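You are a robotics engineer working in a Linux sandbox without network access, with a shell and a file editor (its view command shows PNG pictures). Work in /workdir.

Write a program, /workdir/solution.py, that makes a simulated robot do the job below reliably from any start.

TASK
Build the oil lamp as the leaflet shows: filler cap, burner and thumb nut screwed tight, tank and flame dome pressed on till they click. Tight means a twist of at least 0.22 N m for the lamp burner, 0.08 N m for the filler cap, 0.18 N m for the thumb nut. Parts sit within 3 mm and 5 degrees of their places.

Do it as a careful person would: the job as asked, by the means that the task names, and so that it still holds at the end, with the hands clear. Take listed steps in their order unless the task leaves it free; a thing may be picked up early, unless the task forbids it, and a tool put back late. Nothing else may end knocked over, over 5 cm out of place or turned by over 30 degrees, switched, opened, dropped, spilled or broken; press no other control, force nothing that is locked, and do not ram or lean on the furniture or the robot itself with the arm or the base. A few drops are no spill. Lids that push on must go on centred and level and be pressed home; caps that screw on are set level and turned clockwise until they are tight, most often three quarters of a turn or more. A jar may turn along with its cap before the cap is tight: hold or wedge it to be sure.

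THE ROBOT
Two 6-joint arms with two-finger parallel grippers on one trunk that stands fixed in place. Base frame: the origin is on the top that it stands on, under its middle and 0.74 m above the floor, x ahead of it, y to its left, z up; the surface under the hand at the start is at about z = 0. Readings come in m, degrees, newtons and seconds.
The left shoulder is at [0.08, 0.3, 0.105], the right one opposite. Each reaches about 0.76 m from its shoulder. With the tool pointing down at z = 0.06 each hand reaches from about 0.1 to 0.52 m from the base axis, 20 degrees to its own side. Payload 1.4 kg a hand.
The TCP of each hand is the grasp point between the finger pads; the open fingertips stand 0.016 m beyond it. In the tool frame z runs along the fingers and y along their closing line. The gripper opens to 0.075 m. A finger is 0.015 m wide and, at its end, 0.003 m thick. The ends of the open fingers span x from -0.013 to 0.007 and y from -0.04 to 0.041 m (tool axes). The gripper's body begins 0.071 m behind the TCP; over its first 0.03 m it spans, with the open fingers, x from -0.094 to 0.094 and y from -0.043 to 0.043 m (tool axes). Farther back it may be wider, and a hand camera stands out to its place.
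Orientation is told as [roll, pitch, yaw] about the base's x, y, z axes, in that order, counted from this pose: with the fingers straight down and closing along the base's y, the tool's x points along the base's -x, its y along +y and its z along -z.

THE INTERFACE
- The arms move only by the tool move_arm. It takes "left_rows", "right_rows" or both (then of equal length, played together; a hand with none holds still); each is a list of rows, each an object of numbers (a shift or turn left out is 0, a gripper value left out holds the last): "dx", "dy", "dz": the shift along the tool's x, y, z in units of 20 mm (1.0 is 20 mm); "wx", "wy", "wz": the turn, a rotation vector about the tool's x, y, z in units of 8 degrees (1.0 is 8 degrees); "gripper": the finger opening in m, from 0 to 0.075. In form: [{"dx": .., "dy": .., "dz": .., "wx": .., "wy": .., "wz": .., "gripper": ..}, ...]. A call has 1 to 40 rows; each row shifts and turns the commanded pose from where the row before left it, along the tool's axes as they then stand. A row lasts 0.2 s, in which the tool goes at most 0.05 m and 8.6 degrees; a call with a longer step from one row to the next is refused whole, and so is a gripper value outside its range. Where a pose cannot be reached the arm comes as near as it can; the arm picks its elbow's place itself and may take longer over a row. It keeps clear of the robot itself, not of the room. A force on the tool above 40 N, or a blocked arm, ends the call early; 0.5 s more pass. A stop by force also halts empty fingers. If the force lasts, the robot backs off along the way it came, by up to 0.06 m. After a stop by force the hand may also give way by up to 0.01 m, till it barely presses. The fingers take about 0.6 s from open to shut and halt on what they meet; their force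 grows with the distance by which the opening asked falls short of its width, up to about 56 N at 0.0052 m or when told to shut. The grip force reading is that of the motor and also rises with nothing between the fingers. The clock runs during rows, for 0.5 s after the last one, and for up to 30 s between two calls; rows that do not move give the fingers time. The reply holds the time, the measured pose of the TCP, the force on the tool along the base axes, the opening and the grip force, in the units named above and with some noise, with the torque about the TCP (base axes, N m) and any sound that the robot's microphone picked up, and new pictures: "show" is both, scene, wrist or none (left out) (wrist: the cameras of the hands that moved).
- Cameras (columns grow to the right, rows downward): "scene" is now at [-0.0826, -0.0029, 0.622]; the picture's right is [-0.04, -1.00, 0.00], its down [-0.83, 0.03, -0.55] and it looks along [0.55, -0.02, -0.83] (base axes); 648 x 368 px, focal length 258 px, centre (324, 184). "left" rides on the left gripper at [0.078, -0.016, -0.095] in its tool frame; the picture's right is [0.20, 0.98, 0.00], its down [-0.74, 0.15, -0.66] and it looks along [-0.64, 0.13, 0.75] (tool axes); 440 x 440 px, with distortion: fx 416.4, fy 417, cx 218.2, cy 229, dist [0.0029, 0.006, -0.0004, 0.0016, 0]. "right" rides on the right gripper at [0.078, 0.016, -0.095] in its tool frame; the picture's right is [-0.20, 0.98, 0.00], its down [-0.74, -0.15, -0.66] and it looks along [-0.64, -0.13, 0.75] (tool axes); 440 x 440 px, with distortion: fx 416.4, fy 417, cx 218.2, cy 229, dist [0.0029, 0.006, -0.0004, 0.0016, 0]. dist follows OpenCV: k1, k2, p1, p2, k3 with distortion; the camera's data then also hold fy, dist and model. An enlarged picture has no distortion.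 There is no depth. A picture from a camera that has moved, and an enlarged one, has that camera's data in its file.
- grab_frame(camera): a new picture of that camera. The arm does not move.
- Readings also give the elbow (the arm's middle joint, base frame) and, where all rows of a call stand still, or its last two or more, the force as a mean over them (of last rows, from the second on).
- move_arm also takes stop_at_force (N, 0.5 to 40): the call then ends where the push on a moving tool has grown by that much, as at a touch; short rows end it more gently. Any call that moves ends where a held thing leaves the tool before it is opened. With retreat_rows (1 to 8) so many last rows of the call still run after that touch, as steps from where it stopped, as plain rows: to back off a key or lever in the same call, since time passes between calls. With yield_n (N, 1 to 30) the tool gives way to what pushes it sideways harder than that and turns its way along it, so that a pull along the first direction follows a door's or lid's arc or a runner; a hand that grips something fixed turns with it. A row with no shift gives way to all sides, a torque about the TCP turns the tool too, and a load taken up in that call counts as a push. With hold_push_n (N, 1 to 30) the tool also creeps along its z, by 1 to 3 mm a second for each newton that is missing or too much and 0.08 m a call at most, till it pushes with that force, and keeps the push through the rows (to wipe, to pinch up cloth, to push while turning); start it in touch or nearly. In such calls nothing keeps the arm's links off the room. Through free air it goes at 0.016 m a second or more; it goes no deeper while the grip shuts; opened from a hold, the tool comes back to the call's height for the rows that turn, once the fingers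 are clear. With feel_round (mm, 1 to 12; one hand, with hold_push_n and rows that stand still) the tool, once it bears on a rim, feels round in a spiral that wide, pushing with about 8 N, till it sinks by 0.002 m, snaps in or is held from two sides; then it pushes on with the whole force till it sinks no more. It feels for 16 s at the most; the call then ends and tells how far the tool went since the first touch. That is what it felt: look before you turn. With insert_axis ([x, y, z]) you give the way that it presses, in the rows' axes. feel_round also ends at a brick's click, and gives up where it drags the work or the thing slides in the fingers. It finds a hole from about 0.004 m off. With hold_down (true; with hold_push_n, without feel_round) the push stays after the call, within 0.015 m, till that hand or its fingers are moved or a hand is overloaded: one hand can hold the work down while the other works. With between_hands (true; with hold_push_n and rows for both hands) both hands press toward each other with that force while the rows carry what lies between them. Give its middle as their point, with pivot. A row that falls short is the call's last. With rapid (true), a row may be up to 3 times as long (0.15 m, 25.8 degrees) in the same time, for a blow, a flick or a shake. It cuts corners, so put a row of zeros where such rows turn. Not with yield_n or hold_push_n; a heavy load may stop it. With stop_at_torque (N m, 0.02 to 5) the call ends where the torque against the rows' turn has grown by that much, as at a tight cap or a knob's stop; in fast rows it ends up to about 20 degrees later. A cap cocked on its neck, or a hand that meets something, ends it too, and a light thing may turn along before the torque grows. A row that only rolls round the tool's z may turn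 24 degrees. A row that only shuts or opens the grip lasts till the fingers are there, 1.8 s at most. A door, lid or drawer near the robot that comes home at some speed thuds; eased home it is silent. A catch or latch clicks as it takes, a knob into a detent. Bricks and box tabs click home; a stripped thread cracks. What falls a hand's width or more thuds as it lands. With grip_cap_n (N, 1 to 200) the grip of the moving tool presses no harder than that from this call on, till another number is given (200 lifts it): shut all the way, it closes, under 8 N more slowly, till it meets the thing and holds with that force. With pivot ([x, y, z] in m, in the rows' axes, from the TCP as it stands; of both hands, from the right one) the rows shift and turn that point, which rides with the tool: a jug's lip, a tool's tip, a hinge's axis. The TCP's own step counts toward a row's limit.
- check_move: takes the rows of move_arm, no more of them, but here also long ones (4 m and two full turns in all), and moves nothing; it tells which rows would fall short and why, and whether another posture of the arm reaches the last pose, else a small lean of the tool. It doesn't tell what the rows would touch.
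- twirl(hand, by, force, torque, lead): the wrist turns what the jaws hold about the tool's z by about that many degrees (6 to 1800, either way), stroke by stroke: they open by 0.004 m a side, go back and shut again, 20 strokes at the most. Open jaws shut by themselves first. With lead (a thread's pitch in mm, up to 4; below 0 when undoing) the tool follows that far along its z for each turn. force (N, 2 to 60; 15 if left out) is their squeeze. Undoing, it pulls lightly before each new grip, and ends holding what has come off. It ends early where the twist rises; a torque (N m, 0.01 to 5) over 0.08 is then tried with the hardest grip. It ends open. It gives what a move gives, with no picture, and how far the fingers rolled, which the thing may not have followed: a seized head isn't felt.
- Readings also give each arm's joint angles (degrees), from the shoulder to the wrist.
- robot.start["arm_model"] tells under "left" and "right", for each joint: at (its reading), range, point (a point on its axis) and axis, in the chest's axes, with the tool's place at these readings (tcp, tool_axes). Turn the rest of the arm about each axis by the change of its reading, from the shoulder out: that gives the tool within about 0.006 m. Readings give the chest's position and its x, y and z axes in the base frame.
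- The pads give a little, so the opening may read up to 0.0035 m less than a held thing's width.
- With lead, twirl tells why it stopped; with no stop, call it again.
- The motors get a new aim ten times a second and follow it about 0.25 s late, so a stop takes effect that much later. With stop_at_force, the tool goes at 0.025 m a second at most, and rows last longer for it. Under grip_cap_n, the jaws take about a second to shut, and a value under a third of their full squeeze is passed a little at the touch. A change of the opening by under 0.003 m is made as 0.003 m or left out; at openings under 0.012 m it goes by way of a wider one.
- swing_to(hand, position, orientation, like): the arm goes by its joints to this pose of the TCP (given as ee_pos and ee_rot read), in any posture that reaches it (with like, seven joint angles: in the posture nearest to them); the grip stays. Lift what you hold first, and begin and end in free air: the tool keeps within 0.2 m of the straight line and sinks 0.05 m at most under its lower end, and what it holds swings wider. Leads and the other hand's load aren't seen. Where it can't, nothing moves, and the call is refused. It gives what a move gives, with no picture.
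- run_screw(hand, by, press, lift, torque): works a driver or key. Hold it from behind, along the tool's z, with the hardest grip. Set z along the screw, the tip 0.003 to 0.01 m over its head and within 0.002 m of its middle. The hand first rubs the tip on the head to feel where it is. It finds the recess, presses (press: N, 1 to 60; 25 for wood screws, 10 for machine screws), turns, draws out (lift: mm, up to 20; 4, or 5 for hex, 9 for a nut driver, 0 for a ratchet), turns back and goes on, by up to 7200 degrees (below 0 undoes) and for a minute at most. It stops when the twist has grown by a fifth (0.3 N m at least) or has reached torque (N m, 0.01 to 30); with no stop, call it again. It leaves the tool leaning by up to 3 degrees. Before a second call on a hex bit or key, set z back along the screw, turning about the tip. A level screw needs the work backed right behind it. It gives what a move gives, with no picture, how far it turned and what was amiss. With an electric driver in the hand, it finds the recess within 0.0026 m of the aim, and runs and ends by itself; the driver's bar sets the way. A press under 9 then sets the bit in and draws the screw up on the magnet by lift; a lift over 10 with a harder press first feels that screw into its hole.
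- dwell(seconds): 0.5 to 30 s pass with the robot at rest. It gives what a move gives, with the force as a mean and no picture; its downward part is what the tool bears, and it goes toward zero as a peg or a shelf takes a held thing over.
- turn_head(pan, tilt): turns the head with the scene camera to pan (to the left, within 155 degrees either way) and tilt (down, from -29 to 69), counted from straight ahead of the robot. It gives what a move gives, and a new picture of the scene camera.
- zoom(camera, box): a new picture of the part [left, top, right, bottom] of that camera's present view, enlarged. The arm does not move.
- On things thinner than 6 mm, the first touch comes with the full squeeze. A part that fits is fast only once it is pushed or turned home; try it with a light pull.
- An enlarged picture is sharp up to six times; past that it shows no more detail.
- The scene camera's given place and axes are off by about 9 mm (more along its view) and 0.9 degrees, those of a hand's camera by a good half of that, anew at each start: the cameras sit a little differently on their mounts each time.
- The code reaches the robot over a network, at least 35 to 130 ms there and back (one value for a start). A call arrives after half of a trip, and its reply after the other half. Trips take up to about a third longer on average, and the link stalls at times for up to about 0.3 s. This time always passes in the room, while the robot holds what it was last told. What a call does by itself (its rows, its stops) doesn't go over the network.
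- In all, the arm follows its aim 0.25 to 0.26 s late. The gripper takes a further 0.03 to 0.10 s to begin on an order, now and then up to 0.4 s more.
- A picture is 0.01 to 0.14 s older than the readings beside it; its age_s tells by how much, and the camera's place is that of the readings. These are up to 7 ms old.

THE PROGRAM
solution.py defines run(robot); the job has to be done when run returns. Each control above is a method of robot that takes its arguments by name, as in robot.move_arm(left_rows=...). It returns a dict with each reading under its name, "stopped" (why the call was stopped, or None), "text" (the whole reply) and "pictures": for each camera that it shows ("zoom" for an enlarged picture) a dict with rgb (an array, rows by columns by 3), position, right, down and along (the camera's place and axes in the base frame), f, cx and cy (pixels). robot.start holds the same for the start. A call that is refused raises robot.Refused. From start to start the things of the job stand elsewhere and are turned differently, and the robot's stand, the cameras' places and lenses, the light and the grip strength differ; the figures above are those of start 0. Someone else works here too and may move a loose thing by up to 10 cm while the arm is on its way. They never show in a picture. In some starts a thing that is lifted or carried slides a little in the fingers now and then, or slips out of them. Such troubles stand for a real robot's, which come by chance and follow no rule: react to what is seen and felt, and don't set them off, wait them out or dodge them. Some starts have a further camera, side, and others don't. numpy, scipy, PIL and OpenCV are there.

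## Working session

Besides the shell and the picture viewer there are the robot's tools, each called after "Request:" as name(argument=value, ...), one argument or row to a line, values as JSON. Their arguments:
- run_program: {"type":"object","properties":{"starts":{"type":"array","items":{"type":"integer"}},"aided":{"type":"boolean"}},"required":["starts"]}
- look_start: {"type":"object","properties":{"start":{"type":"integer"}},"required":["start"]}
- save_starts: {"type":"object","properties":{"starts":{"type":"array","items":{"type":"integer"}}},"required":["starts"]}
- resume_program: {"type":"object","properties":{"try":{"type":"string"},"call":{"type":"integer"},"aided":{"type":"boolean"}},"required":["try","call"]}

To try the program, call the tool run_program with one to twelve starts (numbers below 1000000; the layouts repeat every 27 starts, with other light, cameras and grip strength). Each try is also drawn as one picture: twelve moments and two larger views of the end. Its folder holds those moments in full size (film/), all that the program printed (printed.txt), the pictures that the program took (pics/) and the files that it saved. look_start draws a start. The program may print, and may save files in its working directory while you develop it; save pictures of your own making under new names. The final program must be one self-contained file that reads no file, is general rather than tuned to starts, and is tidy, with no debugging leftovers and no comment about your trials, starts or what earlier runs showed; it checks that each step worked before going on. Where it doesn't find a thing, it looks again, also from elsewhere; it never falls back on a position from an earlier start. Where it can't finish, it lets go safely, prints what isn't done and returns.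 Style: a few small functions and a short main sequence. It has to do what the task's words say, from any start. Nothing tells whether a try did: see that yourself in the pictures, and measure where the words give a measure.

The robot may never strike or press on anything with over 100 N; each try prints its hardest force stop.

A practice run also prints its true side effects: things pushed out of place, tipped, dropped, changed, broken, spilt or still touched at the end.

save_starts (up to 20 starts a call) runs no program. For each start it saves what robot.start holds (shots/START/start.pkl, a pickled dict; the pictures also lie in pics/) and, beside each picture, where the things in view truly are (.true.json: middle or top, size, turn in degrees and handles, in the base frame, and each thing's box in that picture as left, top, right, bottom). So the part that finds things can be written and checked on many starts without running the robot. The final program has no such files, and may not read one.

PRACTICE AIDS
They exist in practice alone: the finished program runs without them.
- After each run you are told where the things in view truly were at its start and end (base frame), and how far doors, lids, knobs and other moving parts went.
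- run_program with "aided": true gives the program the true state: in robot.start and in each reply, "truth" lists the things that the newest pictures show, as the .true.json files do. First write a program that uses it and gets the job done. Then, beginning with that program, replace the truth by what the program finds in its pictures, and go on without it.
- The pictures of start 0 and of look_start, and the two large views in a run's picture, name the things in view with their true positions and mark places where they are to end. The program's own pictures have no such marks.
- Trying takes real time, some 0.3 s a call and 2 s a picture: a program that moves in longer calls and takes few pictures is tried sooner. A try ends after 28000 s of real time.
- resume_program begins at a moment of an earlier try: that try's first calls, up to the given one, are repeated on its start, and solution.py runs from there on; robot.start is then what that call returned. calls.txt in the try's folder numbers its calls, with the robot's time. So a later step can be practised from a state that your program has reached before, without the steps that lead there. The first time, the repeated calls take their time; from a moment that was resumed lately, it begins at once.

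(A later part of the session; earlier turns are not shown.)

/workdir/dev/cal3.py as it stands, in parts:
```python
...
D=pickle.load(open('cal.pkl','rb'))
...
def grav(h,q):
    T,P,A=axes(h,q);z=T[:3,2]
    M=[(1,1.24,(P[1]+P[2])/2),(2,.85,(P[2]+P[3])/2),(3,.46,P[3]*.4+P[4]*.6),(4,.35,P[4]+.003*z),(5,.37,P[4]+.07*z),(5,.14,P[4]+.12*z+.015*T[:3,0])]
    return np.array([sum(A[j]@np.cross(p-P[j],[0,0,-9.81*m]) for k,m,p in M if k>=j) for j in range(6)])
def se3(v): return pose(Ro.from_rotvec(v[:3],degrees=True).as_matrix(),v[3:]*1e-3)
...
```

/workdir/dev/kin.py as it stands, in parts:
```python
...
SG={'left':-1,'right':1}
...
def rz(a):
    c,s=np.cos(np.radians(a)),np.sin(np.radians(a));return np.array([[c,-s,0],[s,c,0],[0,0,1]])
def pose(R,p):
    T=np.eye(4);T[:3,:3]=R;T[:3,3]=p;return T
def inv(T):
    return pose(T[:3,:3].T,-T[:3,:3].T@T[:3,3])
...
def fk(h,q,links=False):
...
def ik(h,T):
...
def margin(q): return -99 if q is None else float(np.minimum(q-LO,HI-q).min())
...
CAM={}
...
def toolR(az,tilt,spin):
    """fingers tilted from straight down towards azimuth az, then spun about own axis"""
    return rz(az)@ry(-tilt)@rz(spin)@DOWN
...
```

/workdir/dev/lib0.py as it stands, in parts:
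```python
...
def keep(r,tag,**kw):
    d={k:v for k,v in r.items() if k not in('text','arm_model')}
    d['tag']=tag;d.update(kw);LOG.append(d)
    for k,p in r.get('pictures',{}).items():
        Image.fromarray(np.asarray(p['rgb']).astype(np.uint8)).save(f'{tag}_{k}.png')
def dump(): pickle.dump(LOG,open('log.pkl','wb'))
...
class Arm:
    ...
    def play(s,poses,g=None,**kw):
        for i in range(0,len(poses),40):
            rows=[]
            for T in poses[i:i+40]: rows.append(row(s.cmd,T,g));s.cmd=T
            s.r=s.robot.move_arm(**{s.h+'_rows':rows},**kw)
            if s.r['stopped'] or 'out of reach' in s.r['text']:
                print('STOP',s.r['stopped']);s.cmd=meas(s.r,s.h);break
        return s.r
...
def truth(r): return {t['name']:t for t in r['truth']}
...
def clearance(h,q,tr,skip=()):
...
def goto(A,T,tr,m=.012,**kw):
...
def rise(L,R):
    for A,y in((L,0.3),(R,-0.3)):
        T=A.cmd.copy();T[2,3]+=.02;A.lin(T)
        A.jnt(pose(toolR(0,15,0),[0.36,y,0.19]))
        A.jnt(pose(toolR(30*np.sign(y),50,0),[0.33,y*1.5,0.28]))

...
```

View /tmp/o.png

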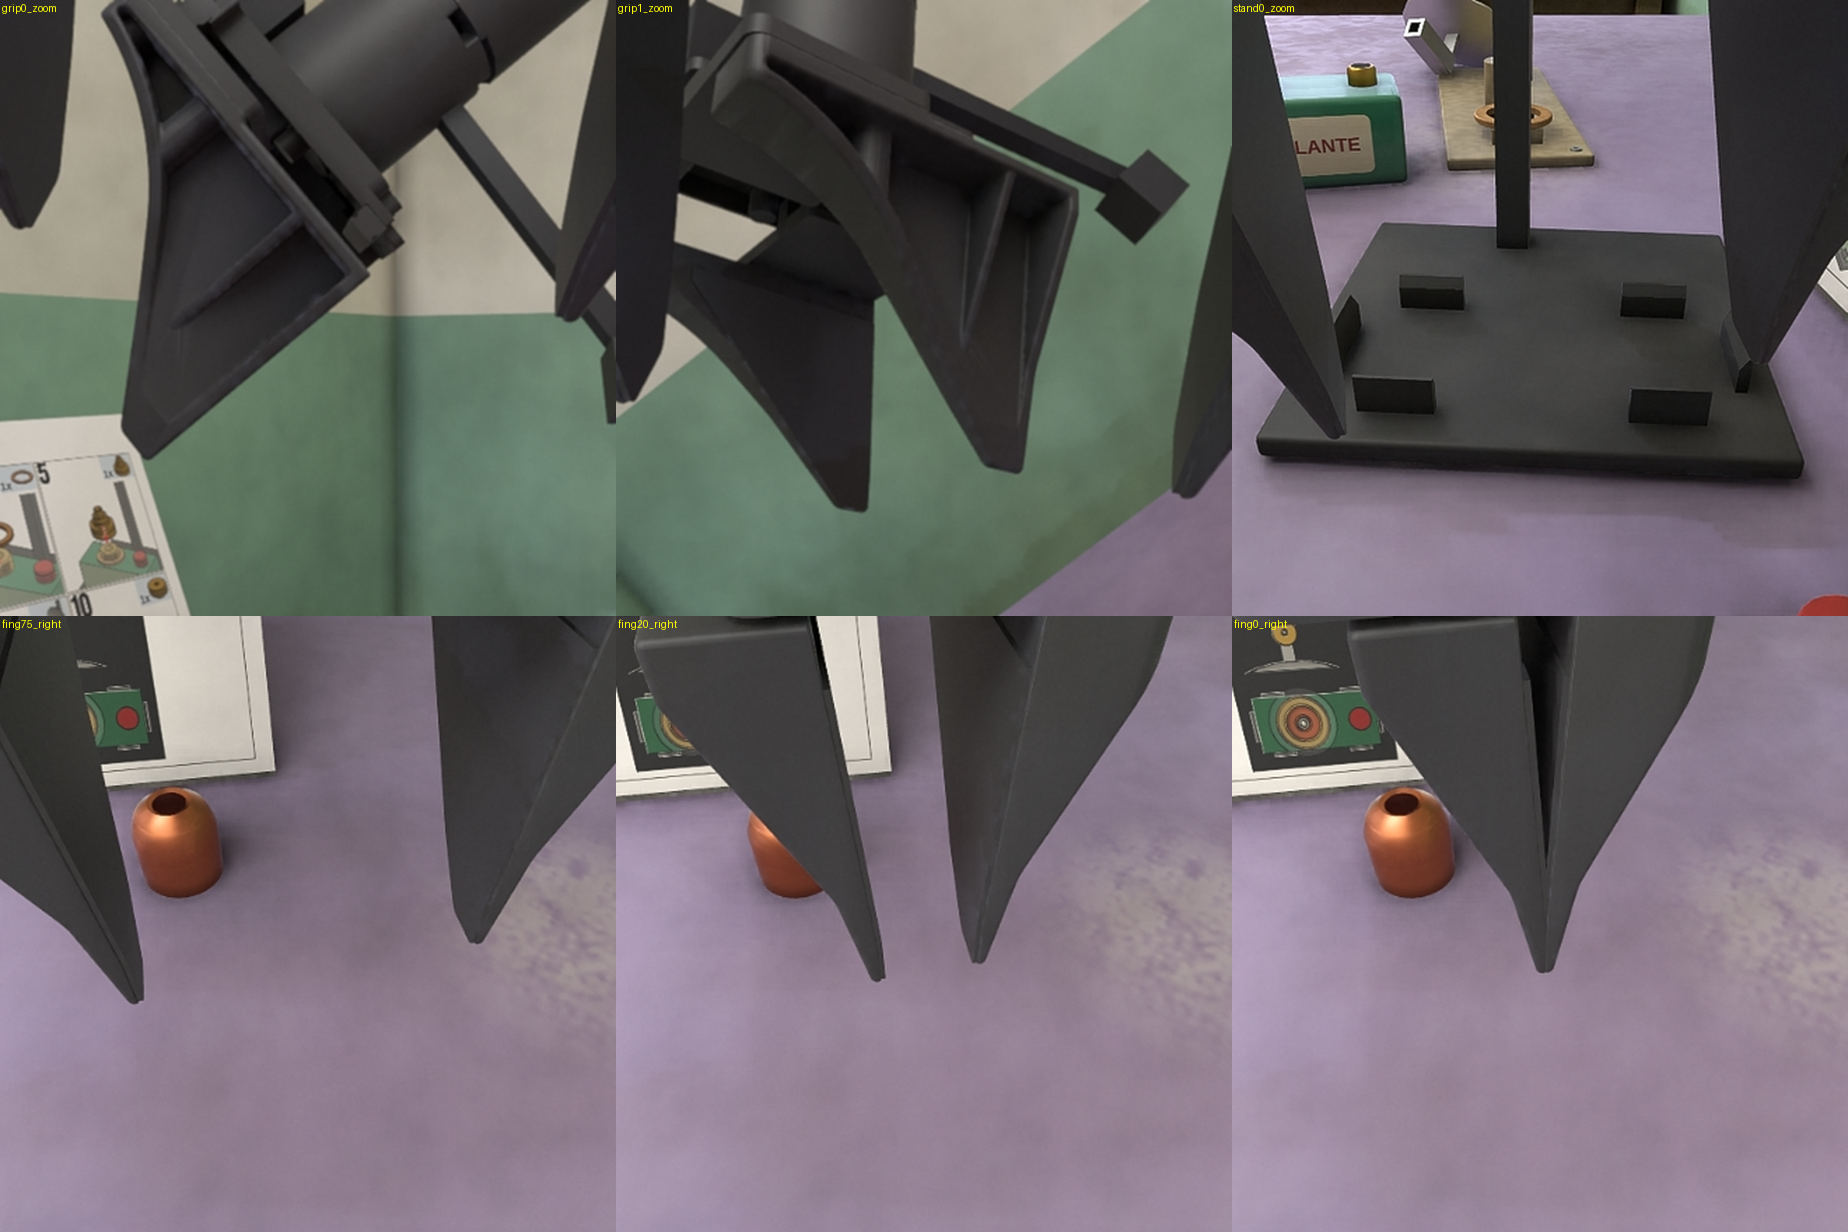

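```bash
cd /workdir; cat > solution.py <<'EOF'
import sys,time; sys.path.insert(0,'/workdir/dev')
from lib0 import *
def run(robot):
    L=Arm(robot,'left');R=Arm(robot,'right');tr=truth(robot.start)
    keep(robot.start,'start');rise(L,R);h='right';n=0
    lf=np.array(tr['leaflet']['centre'])
    for T in(pose(toolR(0,5,0),[lf[0]-.16,lf[1]-.02,.14]),pose(toolR(10,40,0),[lf[0]-.16,lf[1]-.02,.2])):
        goto(R,T,tr);q0=ik(h,T);q=q0.copy();s=np.array([.3,.4,.5,1,1,1])*np.array([1,1,-1,1,1,1])
        steps=[2.5,.5,.5]+[-.5]*9+[.5]*8+[-4,4,-4,3,-3,5,-2.5,-.3,2.5,.3]
        for i,d in enumerate(steps):
            q=q+d*s
            k=6 if i in(23,24) else 1
            r=R.play([fk(h,q-d*s*(1-(j+1)/k)) for j in range(k)],show='wrist');keep(r,f'{h}{n:02d}',cmd=R.cmd,hand=h,d=d);n+=1
    dump()
EOF
```

```text
(no output)
```

Request:
run_program(
  starts=[0,9],
  aided=true,
)

```text
start 0: the program ran to its end; ended at 74 s after 68 calls; force stops 0; side effects: none; picture: runs/009_start0/film.png
truly, at the start (base frame, m): lamp stand middle [0.389, -0.005, 0.106], turned -11.0 degrees; cork washer middle [0.405, 0.225, 0.02], turned -90.0 degrees; lamp wick middle [0.405, 0.295, 0.06], turned -90.0 degrees; chimney collar middle [0.193, 0.055, 0.01], turned -116.0 degrees; glass chimney middle [0.216, -0.06, 0.08], turned 164.0 degrees; tin reflector middle [0.374, 0.407, 0.023], turned 147.0 degrees; oil tank middle [0.27, 0.184, 0.033], turned 6.0 degrees; lamp burner middle [0.249, -0.242, 0.022], turned -96.0 degrees; flame dome middle [0.455, -0.312, 0.02], turned -34.0 degrees; filler cap middle [0.434, -0.158, 0.008], turned 110.0 degrees; thumb nut middle [0.094, -0.18, 0.007], turned -178.0 degrees; leaflet middle [0.609, -0.151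, 0.133], turned -90.0 degrees
truly, at the end (base frame, m): lamp stand middle [0.389, -0.005, 0.106], turned -11.0 degrees; cork washer middle [0.405, 0.225, 0.02], turned -90.0 degrees; lamp wick middle [0.405, 0.295, 0.06], turned -90.0 degrees; chimney collar middle [0.193, 0.055, 0.01], turned -116.0 degrees; glass chimney middle [0.216, -0.06, 0.08], turned 164.0 degrees; tin reflector middle [0.374, 0.407, 0.023], turned 147.0 degrees; oil tank middle [0.27, 0.184, 0.033], turned 6.0 degrees; lamp burner middle [0.249, -0.242, 0.022], turned -96.0 degrees; flame dome middle [0.455, -0.312, 0.02], turned -34.0 degrees; filler cap middle [0.434, -0.158, 0.008], turned 110.0 degrees; thumb nut middle [0.094, -0.18, 0.007], turned -178.0 degrees; leaflet middle [0.609, -0.151, 0.133], turned -90.0 degrees
STOP None
STOP None
STOP None
STOP None
STOP None

start 9: the program ran to its end; ended at 72 s after 68 calls; force stops 0; side effects: none; picture: runs/009_start9/film.png
truly, at the start (base frame, m): lamp stand middle [0.366, -0.075, 0.106], turned -14.0 degrees; cork washer middle [0.405, 0.125, 0.02], turned -90.0 degrees; lamp wick middle [0.405, 0.195, 0.06], turned -90.0 degrees; chimney collar middle [0.458, -0.291, 0.01], turned 162.0 degrees; glass chimney middle [0.308, -0.503, 0.08], turned -62.0 degrees; tin reflector middle [0.505, 0.277, 0.016], turned 25.0 degrees; oil tank middle [0.176, 0.184, 0.033], turned 54.0 degrees; lamp burner middle [0.33, -0.253, 0.022], turned -115.0 degrees; flame dome middle [0.227, 0.026, 0.02], turned 42.0 degrees; filler cap middle [0.263, -0.257, 0.008], turned 126.0 degrees; thumb nut middle [0.514, 0.006, 0.007], turned -101.0 degrees; leaflet middle [0.637, -0.271, 0.133], turned -88.0 degrees
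truly, at the end (base frame, m): lamp stand middle [0.366, -0.075, 0.106], turned -14.0 degrees; cork washer middle [0.405, 0.125, 0.02], turned -90.0 degrees; lamp wick middle [0.405, 0.195, 0.06], turned -90.0 degrees; chimney collar middle [0.458, -0.291, 0.01], turned 162.0 degrees; glass chimney middle [0.308, -0.503, 0.08], turned -62.0 degrees; tin reflector middle [0.505, 0.277, 0.016], turned 25.0 degrees; oil tank middle [0.176, 0.184, 0.033], turned 54.0 degrees; lamp burner middle [0.33, -0.253, 0.022], turned -115.0 degrees; flame dome middle [0.227, 0.026, 0.02], turned 42.0 degrees; filler cap middle [0.263, -0.257, 0.008], turned 126.0 degrees; thumb nut middle [0.514, 0.006, 0.007], turned -101.0 degrees; leaflet middle [0.637, -0.271, 0.133], turned -88.0 degrees
STOP None
STOP None
STOP None
STOP None
STOP None
STOP None
STOP None
STOP None
STOP None
STOP None
STOP None
STOP None
STOP None
STOP None
```

```bash
cd /workdir/dev; cp cal.pkl cal_a.pkl; python3 cal2.py 009_start0 009_start9 | tail -1; cat > cal4.py <<'EOF'
from cal3 import *
for run,res in D.items():
    h='right'
    for part in (res[:len(res)//2],res[len(res)//2:]):
        print(run,len(part),part[0]['q'],grav(h,part[0]['q']).round(2))
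        ref=None
        for r in part:
            qp=ik(h,r['read'])
            if ref is None: ref=inv(fk(h,qp)@CAM[h])@r['C'];W=r['C']@inv(fk(h,qp)@CAM[h]);q0=qp;c0=ik(h,r['cmd'])
            def f(d):
                T=inv(W@fk(h,qp+d)@CAM[h]);X=r['X']@T[:3,:3].T+T[:3,3];return np.r_[((X[:,:2]/X[:,2:]-r['x'])*416/.4).ravel(),d/[.03,.03,.03,1,1,1]]
            d=least_squares(f,np.zeros(6)).x
            if run.endswith('0') or part[0] is not res[0]: print(r['tag'][5:],'cmd',(ik(h,r['cmd'])-c0)[3].round(1),'read',(qp-q0).round(2),'true-read',d.round(2))
EOF
python3 cal4.py | cut -c1-130
```

```text
{'009_start0': 60, '009_start9': 60}
009_start0 30 [17.1 38.8 48.3 87.3 91.1 16.6] [ 0.    8.77  4.24  0.1  -0.   -0.  ]
00 cmd 0.0 read [0. 0. 0. 0. 0. 0.] true-read [ 0. -0. -0.  0. -0.  0.]
01 cmd -0.1 read [ 0.04 -0.08  0.63  0.02  0.38  0.47] true-read [-0.01 -0.05 -0.03 -0.2  -0.07 -0.04]
02 cmd 0.0 read [ 0.15 -0.21  1.48  0.07  0.94  1.07] true-read [-0.04  0.11  0.06 -0.14 -0.03  0.  ]
03 cmd 0.1 read [ 0.18 -0.23  1.5   0.11  1.17  1.14] true-read [-0.06  0.12  0.07 -0.01 -0.07  0.08]
04 cmd 0.4 read [ 0.46 -0.13  0.76  0.57  1.67  1.85] true-read [-0.03  0.01  0.01 -0.08 -0.05  0.04]
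05 cmd 4.1 read [ 0.44 -0.25  1.49  0.52  1.7   1.91] true-read [-0.02  0.04  0.02 -0.14 -0.03  0.07]
06 cmd 3.6 read [ 0.34 -0.34  1.94  0.4   1.66  1.87] true-read [ 0.03  0.03  0.02 -0.11 -0.06 -0.08]
07 cmd 3.1 read [ 0.26 -0.32  1.76  0.2   1.59  1.85] true-read [ 0.03  0.09  0.05  0.14 -0.13 -0.24]
08 cmd 2.6 read [ 0.17 -0.71  2.34 -0.61  1.4   1.77] true-read [ 0.07  0.08  0.04  0.19 -0.03 -0.34]
09 cmd 2.1 read [-0.01 -0.89  2.27 -0.79  0.99  1.16] true-read [ 0.08  0.18  0.09  0.23 -0.07 -0.28]
10 cmd 1.6 read [-0.04 -1.09  2.62 -1.17  0.58  0.64] true-read [ 0.06  0.12  0.06  0.05 -0.05 -0.32]
11 cmd 1.1 read [-0.28 -1.56  3.33 -2.08 -0.1   0.05] true-read [ 0.08  0.1   0.05  0.21  0.03 -0.3 ]
12 cmd 1.6 read [-0.15 -1.51  3.07 -2.32 -0.1   0.04] true-read [ 0.04  0.04  0.02 -0.01  0.01 -0.19]
13 cmd 2.1 read [-0.1  -1.44  2.86 -2.02 -0.    0.07] true-read [ 0.02  0.02  0.01 -0.08 -0.04 -0.13]
14 cmd 2.6 read [ 0.05 -1.24  2.24 -1.27  0.37  0.6 ] true-read [-0.04  0.01  0.01 -0.16 -0.06 -0.14]
15 cmd 3.1 read [ 0.17 -1.04  2.16 -1.01  0.79  0.83] true-read [-0.05  0.03  0.02 -0.02 -0.01  0.09]
16 cmd 3.6 read [ 0.34 -1.02  2.06 -0.57  1.24  1.49] true-read [-0.06  0.03  0.02 -0.08 -0.04  0.04]
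17 cmd 4.1 read [ 0.4  -0.98  2.   -0.24  1.71  1.85] true-read [-0.02  0.02  0.01 -0.04 -0.08 -0.01]
18 cmd 4.6 read [ 0.69 -0.86  2.05  0.1   2.38  2.63] true-read [-0.02 -0.02 -0.01 -0.1  -0.04  0.11]
19 cmd 5.1 read [ 0.75 -0.89  2.38  0.13  2.73  2.74] true-read [-0.03  0.03  0.02 -0.09 -0.01  0.18]
20 cmd 1.1 read [-0.09 -1.64  3.55 -1.91  0.48  0.56] true-read [0.1  0.12 0.06 0.54 0.41 0.12]
21 cmd 5.1 read [ 0.74 -0.92  2.41 -0.14  2.41  2.49] true-read [-0.05  0.02  0.01 -0.58 -0.41 -0.29]
22 cmd 1.1 read [-0.17 -1.08  2.53 -1.37  0.48  0.53] true-read [0.13 0.09 0.04 0.58 0.4  0.18]
23 cmd 4.1 read [ 0.55 -1.09  2.28 -0.5   1.87  2.14] true-read [-0.05  0.05  0.03 -0.13 -0.02  0.07]
24 cmd 1.1 read [-0.17 -1.35  3.05 -1.84  0.16  0.27] true-read [ 0.09  0.11  0.05  0.04  0.08 -0.26]
25 cmd 6.1 read [ 0.78 -1.25  3.32 -0.48  2.51  2.51] true-read [-0.07 -0.01 -0.   -0.62 -0.39 -0.24]
26 cmd 3.6 read [ 0.3  -1.6   4.02 -1.35  1.82  1.86] true-read [ 0.07  0.08  0.04  0.21 -0.06 -0.38]
27 cmd 3.3 read [ 0.19 -1.76  4.2  -1.86  1.37  1.48] true-read [ 0.06  0.09  0.04  0.04 -0.09 -0.33]
28 cmd 5.8 read [ 0.76 -1.71  4.13 -1.1   2.52  2.43] true-read [-0.06  0.06  0.03 -0.32 -0.19  0.09]
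29 cmd 6.1 read [ 0.99 -1.49  3.6  -0.4   3.13  2.96] true-read [-0.02  0.01  0.01 -0.18 -0.04  0.14]
009_start0 30 [20.3  2.6 92.7 44.3 97.   9. ] [ 0.    5.39  5.07  0.8  -0.04 -0.  ]
30 cmd 0.0 read [0. 0. 0. 0. 0. 0.] true-read [-0. -0. -0.  0. -0. -0.]
31 cmd 0.5 read [ 0.11  0.29 -0.3   0.72  0.61  0.54] true-read [0.04 0.06 0.01 0.16 0.28 0.21]
32 cmd 1.0 read [ 0.3   0.51 -0.58  1.24  1.18  1.23] true-read [0.02 0.   0.02 0.14 0.23 0.05]
33 cmd 0.5 read [ 0.15  0.45 -0.52  1.41  1.23  1.37] true-read [0.07 0.06 0.01 0.25 0.19 0.15]
34 cmd 0.0 read [ 0.04  0.46 -0.52  1.4   1.15  1.32] true-read [0.11 0.05 0.01 0.26 0.14 0.1 ]
35 cmd -0.5 read [-0.04  0.46 -0.41  1.43  0.92  0.93] true-read [0.15 0.07 0.03 0.29 0.24 0.09]
36 cmd -1.0 read [-0.2   0.23 -0.1   1.    0.24  0.65] true-read [0.11 0.14 0.05 0.26 0.16 0.06]
37 cmd -1.5 read [-0.27  0.08  0.15  0.49 -0.02 -0.03] true-read [0.13 0.1  0.04 0.29 0.17 0.15]
38 cmd -2.0 read [-0.49 -0.17  0.44 -0.21 -0.75 -0.52] true-read [0.14 0.11 0.04 0.29 0.21 0.07]
39 cmd -2.5 read [-0.68 -0.51  0.92 -0.83 -1.47 -1.18] true-read [0.15 0.12 0.03 0.23 0.34 0.2 ]
40 cmd -3.0 read [-1.02 -0.47  0.88 -1.12 -2.03 -1.72] true-read [0.13 0.09 0.02 0.35 0.2  0.07]
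41 cmd -3.5 read [-1.13 -0.75  1.2  -1.54 -2.43 -2.08] true-read [0.12 0.08 0.03 0.33 0.26 0.08]
42 cmd -3.0 read [-0.84 -0.76  1.2  -1.57 -2.36 -2.05] true-read [0.04 0.08 0.04 0.24 0.45 0.24]
43 cmd -2.5 read [-0.79 -0.72  0.87 -1.55 -2.28 -2.01] true-read [0.03 0.07 0.04 0.25 0.44 0.25]
44 cmd -2.0 read [-0.52 -0.56  0.56 -1.34 -1.74 -1.77] true-read [0.02 0.06 0.03 0.16 0.3  0.2 ]
45 cmd -1.5 read [-0.41 -0.38  0.48 -0.86 -1.36 -1.37] true-read [0.01 0.07 0.02 0.17 0.41 0.13]
46 cmd -1.0 read [-0.28 -0.35  0.44 -0.84 -0.96 -0.86] true-read [0.   0.06 0.02 0.2  0.31 0.17]
47 cmd -0.5 read [-0.16 -0.03 -0.06 -0.16 -0.38 -0.24] true-read [0.02 0.05 0.02 0.13 0.25 0.09]
48 cmd 0.0 read [-0.11  0.2  -0.15  0.28  0.01  0.08] true-read [0.01 0.04 0.01 0.12 0.29 0.18]
49 cmd 0.5 read [ 0.14  0.21 -0.27  0.58  0.55  0.45] true-read [0.03 0.08 0.03 0.18 0.29 0.23]
50 cmd -3.5 read [-0.98 -0.81  1.16 -1.16 -1.86 -1.65] true-read [0.2  0.14 0.04 0.74 0.7  0.52]
51 cmd 0.5 read [ 0.01  0.24 -0.29  0.35  0.1   0.06] true-read [-0.03 -0.06 -0.01 -0.27 -0.19 -0.36]
52 cmd -3.5 read [-0.93 -0.68  1.06 -0.98 -1.77 -1.7 ] true-read [0.16 0.13 0.04 0.68 0.59 0.47]
53 cmd -0.5 read [-0.18 -0.26  0.21 -0.28 -0.52 -0.34] true-read [0.03 0.05 0.04 0.09 0.24 0.15]
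54 cmd -3.5 read [-0.81 -0.74  1.19 -1.59 -2.23 -2.21] true-read [0.15 0.1  0.03 0.31 0.34 0.19]
55 cmd 1.5 read [ 0.51  0.69 -0.86  1.15  1.19  0.88] true-read [-0.02 -0.02  0.   -0.54 -0.37 -0.46]
56 cmd -1.0 read [-0.1   0.2  -0.06  1.09  0.43  0.46] true-read [0.13 0.12 0.03 0.56 0.5  0.45]
57 cmd -1.3 read [-0.28  0.06  0.33  0.42 -0.12 -0.21] true-read [0.13 0.08 0.01 0.31 0.2  0.09]
58 cmd 1.2 read [ 0.34  0.6  -0.76  1.29  1.06  1.18] true-read [-0.03  0.    0.   -0.12  0.12 -0.16]
59 cmd 1.5 read [ 0.47  0.58 -0.75  1.49  1.75  1.71] true-read [0.01 0.06 0.02 0.24 0.23 0.23]
009_start9 30 [-0.5 38.5 45.8 87.5 90.3  0.9] [ 0.    8.73  4.23  0.16 -0.    0.  ]
009_start9 30 [-0.6  4.6 90.5 45.1 83.5 -7.1] [ 0.    5.63  5.05  0.79  0.04 -0.  ]
30 cmd 0.0 read [0. 0. 0. 0. 0. 0.] true-read [-0. -0. -0.  0. -0. -0.]
31 cmd 0.5 read [ 0.03  0.3  -0.19  0.59  0.42  0.64] true-read [-0.01 -0.04 -0.02  0.07  0.   -0.  ]
32 cmd 1.0 read [ 0.37  0.32 -0.18  0.89  1.22  1.13] true-read [-0.02 -0.01 -0.01 -0.01  0.07  0.06]
33 cmd 0.5 read [ 0.26  0.46 -0.19  1.05  1.36  1.21] true-read [ 0.03 -0.02 -0.02  0.08 -0.09 -0.08]
34 cmd 0.0 read [-0.    0.41 -0.1   1.1   1.05  1.17] true-read [ 0.09  0.05  0.01  0.05 -0.14 -0.2 ]
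35 cmd -0.5 read [0.04 0.29 0.2  0.83 0.89 0.74] true-read [ 0.08  0.1   0.04  0.01 -0.05 -0.1 ]
36 cmd -1.0 read [-0.22  0.36  0.09  0.69  0.28  0.31] true-read [ 0.09  0.06  0.02  0.13 -0.15 -0.18]
37 cmd -1.5 read [-0.37  0.01  0.44  0.05 -0.36 -0.05] true-read [ 0.1   0.11  0.03  0.02 -0.18 -0.19]
38 cmd -2.0 read [-0.36 -0.23  0.68 -0.51 -0.51 -0.52] true-read [ 0.11  0.09  0.02  0.03 -0.15 -0.17]
39 cmd -2.5 read [-0.68 -0.29  0.69 -0.76 -1.15 -0.89] true-read [ 0.11  0.09  0.02  0.04 -0.17 -0.18]
40 cmd -3.0 read [-0.92 -0.85  1.3  -1.37 -1.84 -1.58] true-read [ 0.11  0.09  0.02  0.01 -0.12 -0.14]
41 cmd -3.5 read [-0.95 -0.79  1.24 -1.56 -2.09 -2.1 ] true-read [ 0.12  0.05  0.01  0.08 -0.13 -0.15]
42 cmd -3.0 read [-0.95 -0.84  1.41 -1.76 -2.1  -2.12] true-read [ 0.12  0.07  0.02  0.03 -0.12 -0.14]
43 cmd -2.5 read [-0.73 -0.82  1.25 -1.8  -1.98 -2.05] true-read [ 0.05 -0.   -0.01  0.    0.03 -0.  ]
44 cmd -2.0 read [-0.7  -0.72  1.08 -1.74 -1.76 -1.7 ] true-read [ 0.03 -0.01 -0.01  0.02 -0.    0.  ]
45 cmd -1.5 read [-0.65 -0.55  0.86 -1.4  -1.51 -1.2 ] true-read [ 0.01 -0.01 -0.01 -0.    0.02  0.02]
46 cmd -1.0 read [-0.37 -0.34  0.58 -1.04 -0.7  -0.74] true-read [-0.   -0.06 -0.03  0.1   0.07  0.06]
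47 cmd -0.5 read [-0.42 -0.17  0.3  -0.48 -0.55 -0.3 ] true-read [ 0.01  0.   -0.01 -0.01  0.01  0.03]
48 cmd 0.0 read [-0.21  0.24 -0.05  0.24  0.11  0.09] true-read [-0.01 -0.03 -0.02  0.04  0.02  0.03]
49 cmd 0.5 read [-0.23  0.39 -0.26  0.62  0.29  0.51] true-read [ 0.    0.   -0.    0.02 -0.    0.01]
50 cmd -3.5 read [-1.07 -0.6   1.16 -1.33 -1.88 -1.8 ] true-read [ 0.12  0.08  0.02  0.13 -0.04 -0.01]
51 cmd 0.5 read [ 0.06  0.4  -0.25  0.2   0.35  0.2 ] true-read [-0.01 -0.04 -0.03 -0.03 -0.02 -0.03]
52 cmd -3.5 read [-1.13 -0.89  1.54 -1.77 -2.23 -2.1 ] true-read [ 0.13  0.08  0.01  0.06 -0.08 -0.07]
53 cmd -0.5 read [-0.32 -0.13  0.37 -0.43 -0.5  -0.23] true-read [-0.01 -0.02 -0.01  0.01  0.03  0.  ]
54 cmd -3.5 read [-1.09 -0.83  1.41 -1.72 -2.29 -2.13] true-read [ 0.1   0.07  0.02  0.04 -0.13 -0.15]
55 cmd 1.5 read [ 0.37  0.5  -0.39  1.08  1.58  1.48] true-read [-0.02 -0.02 -0.   -0.07 -0.09 -0.1 ]
56 cmd -1.0 read [-0.36 -0.03  0.3   0.63  0.52  0.38] true-read [ 0.09  0.1   0.04  0.12 -0.13 -0.11]
57 cmd -1.3 read [-0.47 -0.17  0.72 -0.06 -0.29 -0.14] true-read [ 0.1   0.1   0.03  0.03 -0.17 -0.18]
58 cmd 1.2 read [ 0.14  0.29 -0.12  0.89  1.03  1.11] true-read [-0.02 -0.02  0.   -0.04 -0.05 -0.04]
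59 cmd 1.5 read [ 0.31  0.54 -0.47  1.53  1.5   1.54] true-read [-0.03 -0.01 -0.    0.    0.03  0.06]
```

```bash
cd /workdir; cat > solution.py <<'EOF'
import sys,time; sys.path.insert(0,'/workdir/dev')
from lib0 import *
def run(robot):
    L=Arm(robot,'left');R=Arm(robot,'right');tr=truth(robot.start)
    keep(robot.start,'start');rise(L,R)
    lf=tr['leaflet'];Rl=rz(lf['yaw']+90);c=np.array(lf['centre'])*[1,1,0]
    pts=np.array([c+Rl@[-.095+.52*z,y,z] for y in np.linspace(-.19,.19,9) for z in np.linspace(.02,.25,6)])
    rng=np.random.default_rng(1)
    for A in (R,L):
        h=A.h;home=A.cmd;n=0
        for it in range(30000):
            pos=rng.uniform([.2,-.45,.04],[.5,.3,.3])
            az=np.degrees(np.arctan2(pos[1]+.3*SG[h],pos[0]-.06))
            T=pose(toolR(az+rng.uniform(-70,70),max(0,rng.uniform(-20,80)),0)@rz(rng.uniform(-100,100)),pos)
            q=ik(h,T)
            if margin(q)<4: continue
            C=T@CAM[h];X=(pts-C[:3,3])@C[:3,:3];uv=X[:,:2]/X[:,2:]
            if ((abs(uv[:,0])<.4)&(abs(uv[:,1])<.5)&(X[:,2]>0)&(X[:,2]<.36)).sum()<14: continue
            if (C[:3,3]-pts.mean(0))@Rl@[-.88,0,.46]<.14: continue
            if clearance(h,q,tr)<.025: continue
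            r=goto(A,T,tr,m=.02)
            if r is None: continue
            r=A.play([A.cmd]*5,show='wrist')
            keep(r,f'{h}{n:02d}',cmd=A.cmd,hand=h);n+=1
            if n>=32: break
        goto(A,home,tr)
    for g in(.075,.05,.025,.0):
        keep(robot.move_arm(left_rows=[{'gripper':g},{'dz':0}],right_rows=[{'gripper':g},{'dz':0}],show='wrist'),f'fing{int(g*1000)}')
    dump()
EOF
```

```text
(no output)
```

Request:
run_program(
  starts=[0,7,4,6],
  aided=true,
)

```text
start 0: the program ran to its end; ended at 303 s after 145 calls; force stops 0; side effects: none; picture: runs/010_start0/film.png
truly, at the start (base frame, m): lamp stand middle [0.389, -0.005, 0.106], turned -11.0 degrees; cork washer middle [0.405, 0.225, 0.02], turned -90.0 degrees; lamp wick middle [0.405, 0.295, 0.06], turned -90.0 degrees; chimney collar middle [0.193, 0.055, 0.01], turned -116.0 degrees; glass chimney middle [0.216, -0.06, 0.08], turned 164.0 degrees; tin reflector middle [0.374, 0.407, 0.023], turned 147.0 degrees; oil tank middle [0.27, 0.184, 0.033], turned 6.0 degrees; lamp burner middle [0.249, -0.242, 0.022], turned -96.0 degrees; flame dome middle [0.455, -0.312, 0.02], turned -34.0 degrees; filler cap middle [0.434, -0.158, 0.008], turned 110.0 degrees; thumb nut middle [0.094, -0.18, 0.007], turned -178.0 degrees; leaflet middle [0.609, -0.151, 0.133], turned -90.0 degrees
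truly, at the end (base frame, m): lamp stand middle [0.389, -0.005, 0.106], turned -11.0 degrees; cork washer middle [0.405, 0.225, 0.02], turned -90.0 degrees; lamp wick middle [0.405, 0.295, 0.06], turned -90.0 degrees; chimney collar middle [0.193, 0.055, 0.01], turned -116.0 degrees; glass chimney middle [0.216, -0.06, 0.08], turned 164.0 degrees; tin reflector middle [0.374, 0.407, 0.023], turned 147.0 degrees; oil tank middle [0.27, 0.184, 0.033], turned 6.0 degrees; lamp burner middle [0.249, -0.242, 0.022], turned -96.0 degrees; flame dome middle [0.455, -0.312, 0.02], turned -34.0 degrees; filler cap middle [0.434, -0.158, 0.008], turned 110.0 degrees; thumb nut middle [0.094, -0.18, 0.007], turned -178.0 degrees; leaflet middle [0.609, -0.151, 0.133], turned -90.0 degrees

start 7: the program ran to its end; ended at 338 s after 156 calls; force stops 0; side effects: none; picture: runs/010_start7/film.png
truly, at the start (base frame, m): lamp stand middle [0.366, 0.074, 0.106], turned 170.0 degrees; cork washer middle [0.355, 0.275, 0.02], turned -90.0 degrees; lamp wick middle [0.355, 0.345, 0.06], turned -90.0 degrees; chimney collar middle [0.215, 0.218, 0.01], turned -74.0 degrees; glass chimney middle [0.099, -0.121, 0.08], turned -25.0 degrees; tin reflector middle [0.268, 0.476, 0.016], turned -54.0 degrees; oil tank middle [0.486, 0.259, 0.033], turned 169.0 degrees; lamp burner middle [0.343, -0.069, 0.022], turned -53.0 degrees; flame dome middle [0.423, -0.163, 0.02], turned 17.0 degrees; filler cap middle [0.381, -0.217, 0.008], turned 90.0 degrees; thumb nut middle [0.114, -0.227, 0.007], turned -85.0 degrees; leaflet middle [0.603, -0.075, 0.133], turned -88.0 degrees
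truly, at the end (base frame, m): lamp stand middle [0.366, 0.074, 0.106], turned 170.0 degrees; cork washer middle [0.355, 0.275, 0.02], turned -90.0 degrees; lamp wick middle [0.355, 0.345, 0.06], turned -90.0 degrees; chimney collar middle [0.215, 0.218, 0.01], turned -74.0 degrees; glass chimney middle [0.099, -0.121, 0.08], turned -25.0 degrees; tin reflector middle [0.268, 0.476, 0.016], turned -54.0 degrees; oil tank middle [0.486, 0.259, 0.033], turned 169.0 degrees; lamp burner middle [0.343, -0.069, 0.022], turned -53.0 degrees; flame dome middle [0.423, -0.163, 0.02], turned 17.0 degrees; filler cap middle [0.381, -0.217, 0.008], turned 90.0 degrees; thumb nut middle [0.114, -0.227, 0.007], turned -85.0 degrees

start 4: the program ran to its end; ended at 314 s after 153 calls; force stops 0; side effects: none; picture: runs/010_start4/film.png
truly, at the start (base frame, m): lamp stand middle [0.396, 0.047, 0.106], turned 74.0 degrees; cork washer middle [0.405, 0.225, 0.02], turned -90.0 degrees; lamp wick middle [0.405, 0.295, 0.06], turned -90.0 degrees; chimney collar middle [0.391, -0.125, 0.01], turned -35.0 degrees; glass chimney middle [0.274, -0.416, 0.08], turned -50.0 degrees; tin reflector middle [0.471, 0.29, 0.016], turned 153.0 degrees; oil tank middle [0.198, 0.207, 0.033], turned 8.0 degrees; lamp burner middle [0.262, -0.198, 0.022], turned 63.0 degrees; flame dome middle [0.435, -0.292, 0.02], turned -20.0 degrees; filler cap middle [0.317, -0.127, 0.008], turned 173.0 degrees; thumb nut middle [0.2, -0.107, 0.007], turned 82.0 degrees; leaflet middle [0.625, -0.097, 0.133], turned -87.0 degrees
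truly, at the end (base frame, m): lamp stand middle [0.31, 0.043, 0.106], turned 76.0 degrees; cork washer middle [0.405, 0.225, 0.02], turned -90.0 degrees; lamp wick middle [0.405, 0.295, 0.06], turned -90.0 degrees; chimney collar middle [0.391, -0.125, 0.01], turned -35.0 degrees; glass chimney middle [0.274, -0.416, 0.08], turned -50.0 degrees; tin reflector middle [0.471, 0.29, 0.016], turned 153.0 degrees; oil tank middle [0.198, 0.207, 0.033], turned 8.0 degrees; lamp burner middle [0.262, -0.198, 0.022], turned 63.0 degrees; flame dome middle [0.435, -0.292, 0.02], turned -20.0 degrees; filler cap middle [0.317, -0.127, 0.008], turned 173.0 degrees; thumb nut middle [0.2, -0.107, 0.007], turned 82.0 degrees

start 6: the program ran to its end; ended at 324 s after 153 calls; force stops 0; side effects: none; picture: runs/010_start6/film.png
truly, at the start (base frame, m): lamp stand middle [0.182, 0.107, 0.106], turned -86.0 degrees; cork washer middle [0.405, 0.325, 0.02], turned -90.0 degrees; lamp wick middle [0.405, 0.395, 0.06], turned -90.0 degrees; chimney collar middle [0.347, 0.017, 0.01], turned -15.0 degrees; glass chimney middle [0.438, -0.222, 0.08], turned 28.0 degrees; tin reflector middle [0.524, 0.393, 0.016], turned -160.0 degrees; oil tank middle [0.503, 0.204, 0.033], turned -168.0 degrees; lamp burner middle [0.327, 0.223, 0.022], turned 27.0 degrees; flame dome middle [0.198, -0.127, 0.02], turned 7.0 degrees; filler cap middle [0.309, -0.243, 0.008], turned 117.0 degrees; thumb nut middle [0.164, -0.223, 0.007], turned -83.0 degrees; leaflet middle [0.634, -0.122, 0.133], turned -93.0 degrees
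truly, at the end (base frame, m): lamp stand middle [0.182, 0.107, 0.106], turned -86.0 degrees; cork washer middle [0.405, 0.325, 0.02], turned -90.0 degrees; lamp wick middle [0.405, 0.395, 0.06], turned -90.0 degrees; chimney collar middle [0.347, 0.017, 0.01], turned -15.0 degrees; glass chimney middle [0.438, -0.222, 0.08], turned 28.0 degrees; tin reflector middle [0.524, 0.393, 0.016], turned -160.0 degrees; oil tank middle [0.503, 0.204, 0.033], turned -168.0 degrees; lamp burner middle [0.327, 0.223, 0.022], turned 27.0 degrees; flame dome middle [0.198, -0.127, 0.02], turned 7.0 degrees; filler cap middle [0.309, -0.243, 0.008], turned 117.0 degrees; thumb nut middle [0.164, -0.223, 0.007], turned -83.0 degrees
```

```bash
cd /workdir/dev; python3 cal2.py 010_start0 010_start7 010_start4 010_start6 | tail -1; cat > cal5.py <<'EOF'
from cal3 import *
for run,res in D.items():
    for h in SG:
        R=[r for r in res if r['hand']==h and len(r['x'])>60]
        for r in R:
            r['qp']=ik(h,r['read']);r['g']=grav(h,r['qp']);r['e']=ik(h,r['cmd'])-r['qp']
            r['Xs']=r['X'][::max(1,len(r['X'])//40)];r['xs']=r['x'][::max(1,len(r['X'])//40)]
        n=len(R)
        def f(v):
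            W=se3(v[:6]);M=CAM[h]@se3(v[6:12]);dq=v[12:].reshape(n,6);o=[v[:6]/[.3,.3,.5,2,2,2],v[6:12]/[.5,.5,.5,4,4,4]]
            for r,d in zip(R,dq):
                T=inv(fk(h,r['qp']+d)@M)@W;X=r['Xs']@T[:3,:3].T+T[:3,3];o.append(((X[:,:2]/X[:,2:]-r['xs'])*416/.4).ravel())
            A=np.array([np.c_[np.ones(n),[r['g'][j] for r in R]] for j in range(6)])
            for j in range(6):
                if j in(0,5): A[j][:,1]=0
                c=np.linalg.lstsq(A[j],dq[:,j],rcond=1e-6)[0];o.append((dq[:,j]-A[j]@c)/[.1,.08,.08,.15,.2,.2][j])
            return np.concatenate(o)
        s=least_squares(f,np.zeros(12+6*n),max_nfev=8);v=s.x;dq=v[12:].reshape(n,6)
        print(run,h,n,'W',v[:6].round(1),'mount',v[6:12].round(2),'rms',np.sqrt(np.mean(s.fun**2)).round(2))
        out=[]
        for j in range(6):
            A=np.c_[np.ones(n),[r['g'][j]*(0<j<5) for r in R],[np.clip(r['e'][j]/[.1,.1,.1,.3,.3,.3][j],-1,1) for r in R]]
            c=np.linalg.lstsq(A,dq[:,j],rcond=1e-6)[0];out.append('%5.2f g%5.2f d%5.2f r%.2f'%(dq[:,j].mean(),c[1],c[2],(dq[:,j]-A@c).std()))
        print('   ',' |'.join(out))
        print('    e',np.mean([r['e'] for r in R],0).round(2),np.std([r['e'] for r in R],0).round(2))
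        for r,d in zip(R,dq): r['dq']=d;r['mount']=v[6:12]
pickle.dump(D,open('cal5.pkl','wb'))
EOF
python3 cal5.py
```

```text
{'010_start0': 64, '010_start7': 62, '010_start4': 63, '010_start6': 62}
010_start0 left 30 W [ 0.   0.8  0.8 -2.9 -1.8  3.9] mount [ 0.13 -0.01  0.06 -1.53 -7.88  5.65] rms 0.48
    -0.77 g 0.00 d-0.02 r0.11 | 0.86 g 0.04 d-0.05 r0.05 | 0.04 g 0.14 d 0.01 r0.03 | 1.54 g 0.59 d-0.01 r0.04 | 0.13 g 0.78 d-0.05 r0.09 | 1.87 g 0.00 d-0.04 r0.06
    e [ 0.08 -0.56  0.88 -0.43 -0.01 -0.04] [0.1  0.61 1.19 0.87 0.58 0.56]
010_start0 right 32 W [ 0.   0.7 -0.5 -0.7 -4.3  4.3] mount [ 0.46  0.05  0.08 -1.   -1.97  1.18] rms 0.47
    -0.57 g 0.00 d 0.02 r0.09 | 0.48 g 0.03 d 0.00 r0.04 |-0.21 g 0.03 d 0.00 r0.03 | 1.25 g 0.45 d-0.02 r0.05 | 0.53 g 0.60 d-0.04 r0.10 |-2.41 g 0.00 d-0.06 r0.09
    e [ 0.18 -0.04  0.21 -0.32  0.23  0.14] [0.14 0.27 0.37 0.58 0.6  0.55]
010_start7 left 30 W [ -0.3   0.7   0.8  -5.3 -13.8   7.1] mount [-0.2  -0.47 -0.37 -1.16 -0.9   8.45] rms 0.49
     0.24 g 0.00 d-0.01 r0.08 | 0.67 g 0.03 d-0.02 r0.05 |-0.43 g-0.05 d-0.01 r0.04 | 2.66 g 0.76 d-0.01 r0.06 | 0.13 g 0.64 d-0.03 r0.08 |-1.33 g 0.00 d-0.03 r0.09
    e [ 0.06 -0.23  0.4  -0.1   0.14  0.08] [0.1  0.32 0.37 0.65 0.48 0.42]
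010_start7 right 32 W [ 0.1  0.9 -1.3 -3.1 -3.6  5.5] mount [-0.08 -0.19 -0.11 -1.31 -2.32  0.64] rms 0.73
    -2.00 g 0.00 d 0.06 r0.26 | 0.45 g 0.05 d 0.05 r0.12 | 0.28 g 0.34 d 0.02 r0.09 | 2.83 g 0.12 d-0.07 r0.19 |-1.03 g 0.79 d-0.05 r0.13 |-3.03 g 0.00 d-0.04 r0.28
    e [ 0.17  0.08  0.1  -0.45 -0.07  0.33] [0.13 0.34 0.53 0.94 0.53 0.7 ]
010_start4 left 31 W [ 0.   0.6 -1.3  4.3  0.9  3.2] mount [ 0.05 -0.14 -0.19  1.96  1.25 -8.21] rms 0.45
     1.33 g 0.00 d-0.02 r0.08 | 0.87 g 0.02 d-0.03 r0.04 |-0.66 g-0.10 d-0.00 r0.02 |-2.06 g 0.57 d-0.04 r0.06 |-0.12 g 0.71 d-0.02 r0.07 | 2.33 g 0.00 d-0.07 r0.07
    e [-0.07  0.08 -0.04 -0.13  0.13 -0.17] [0.1  0.53 0.87 0.97 0.41 0.54]
010_start4 right 32 W [-0.3  0.7 -1.  -4.3  6.3  4.1] mount [ 0.14  0.13 -0.07  3.92  2.38 -5.64] rms 0.48
    -0.62 g 0.00 d 0.00 r0.09 | 0.63 g 0.04 d-0.03 r0.05 |-0.33 g 0.18 d-0.00 r0.03 | 2.30 g 0.39 d-0.02 r0.06 | 0.39 g 0.73 d-0.03 r0.09 | 2.50 g 0.00 d-0.06 r0.09
    e [-0.1   0.09  0.3  -0.65  0.    0.03] [0.13 0.28 0.38 0.72 0.51 0.47]
010_start6 left 30 W [-0.2  0.3  0.6 -1.5  1.6  5.5] mount [ 0.16 -0.06 -0.03 -0.79  4.91 -0.32] rms 0.47
    -0.54 g 0.00 d-0.01 r0.09 | 0.27 g 0.02 d-0.01 r0.05 |-0.42 g 0.02 d 0.01 r0.03 | 1.79 g 0.54 d-0.03 r0.05 | 0.35 g 0.69 d-0.04 r0.07 |-1.96 g 0.00 d-0.04 r0.08
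    e [-0.1  -0.17  0.29 -0.21 -0.03 -0.19] [0.12 0.36 0.52 0.66 0.56 0.47]
010_start6 right 32 W [0.1 1.1 1.  2.2 4.7 2.9] mount [-0.16  0.55  0.53 -1.2  -0.53  0.52] rms 0.45
     1.06 g 0.00 d-0.01 r0.09 | 0.64 g 0.05 d-0.02 r0.04 | 0.28 g 0.05 d 0.00 r0.03 |-2.70 g 0.44 d-0.02 r0.06 |-0.51 g 0.72 d-0.07 r0.10 | 2.96 g 0.00 d-0.04 r0.12
    e [-0.15  0.23 -0.17 -0.16 -0.09 -0.22] [0.15 0.32 0.52 0.71 0.53 0.62]
```

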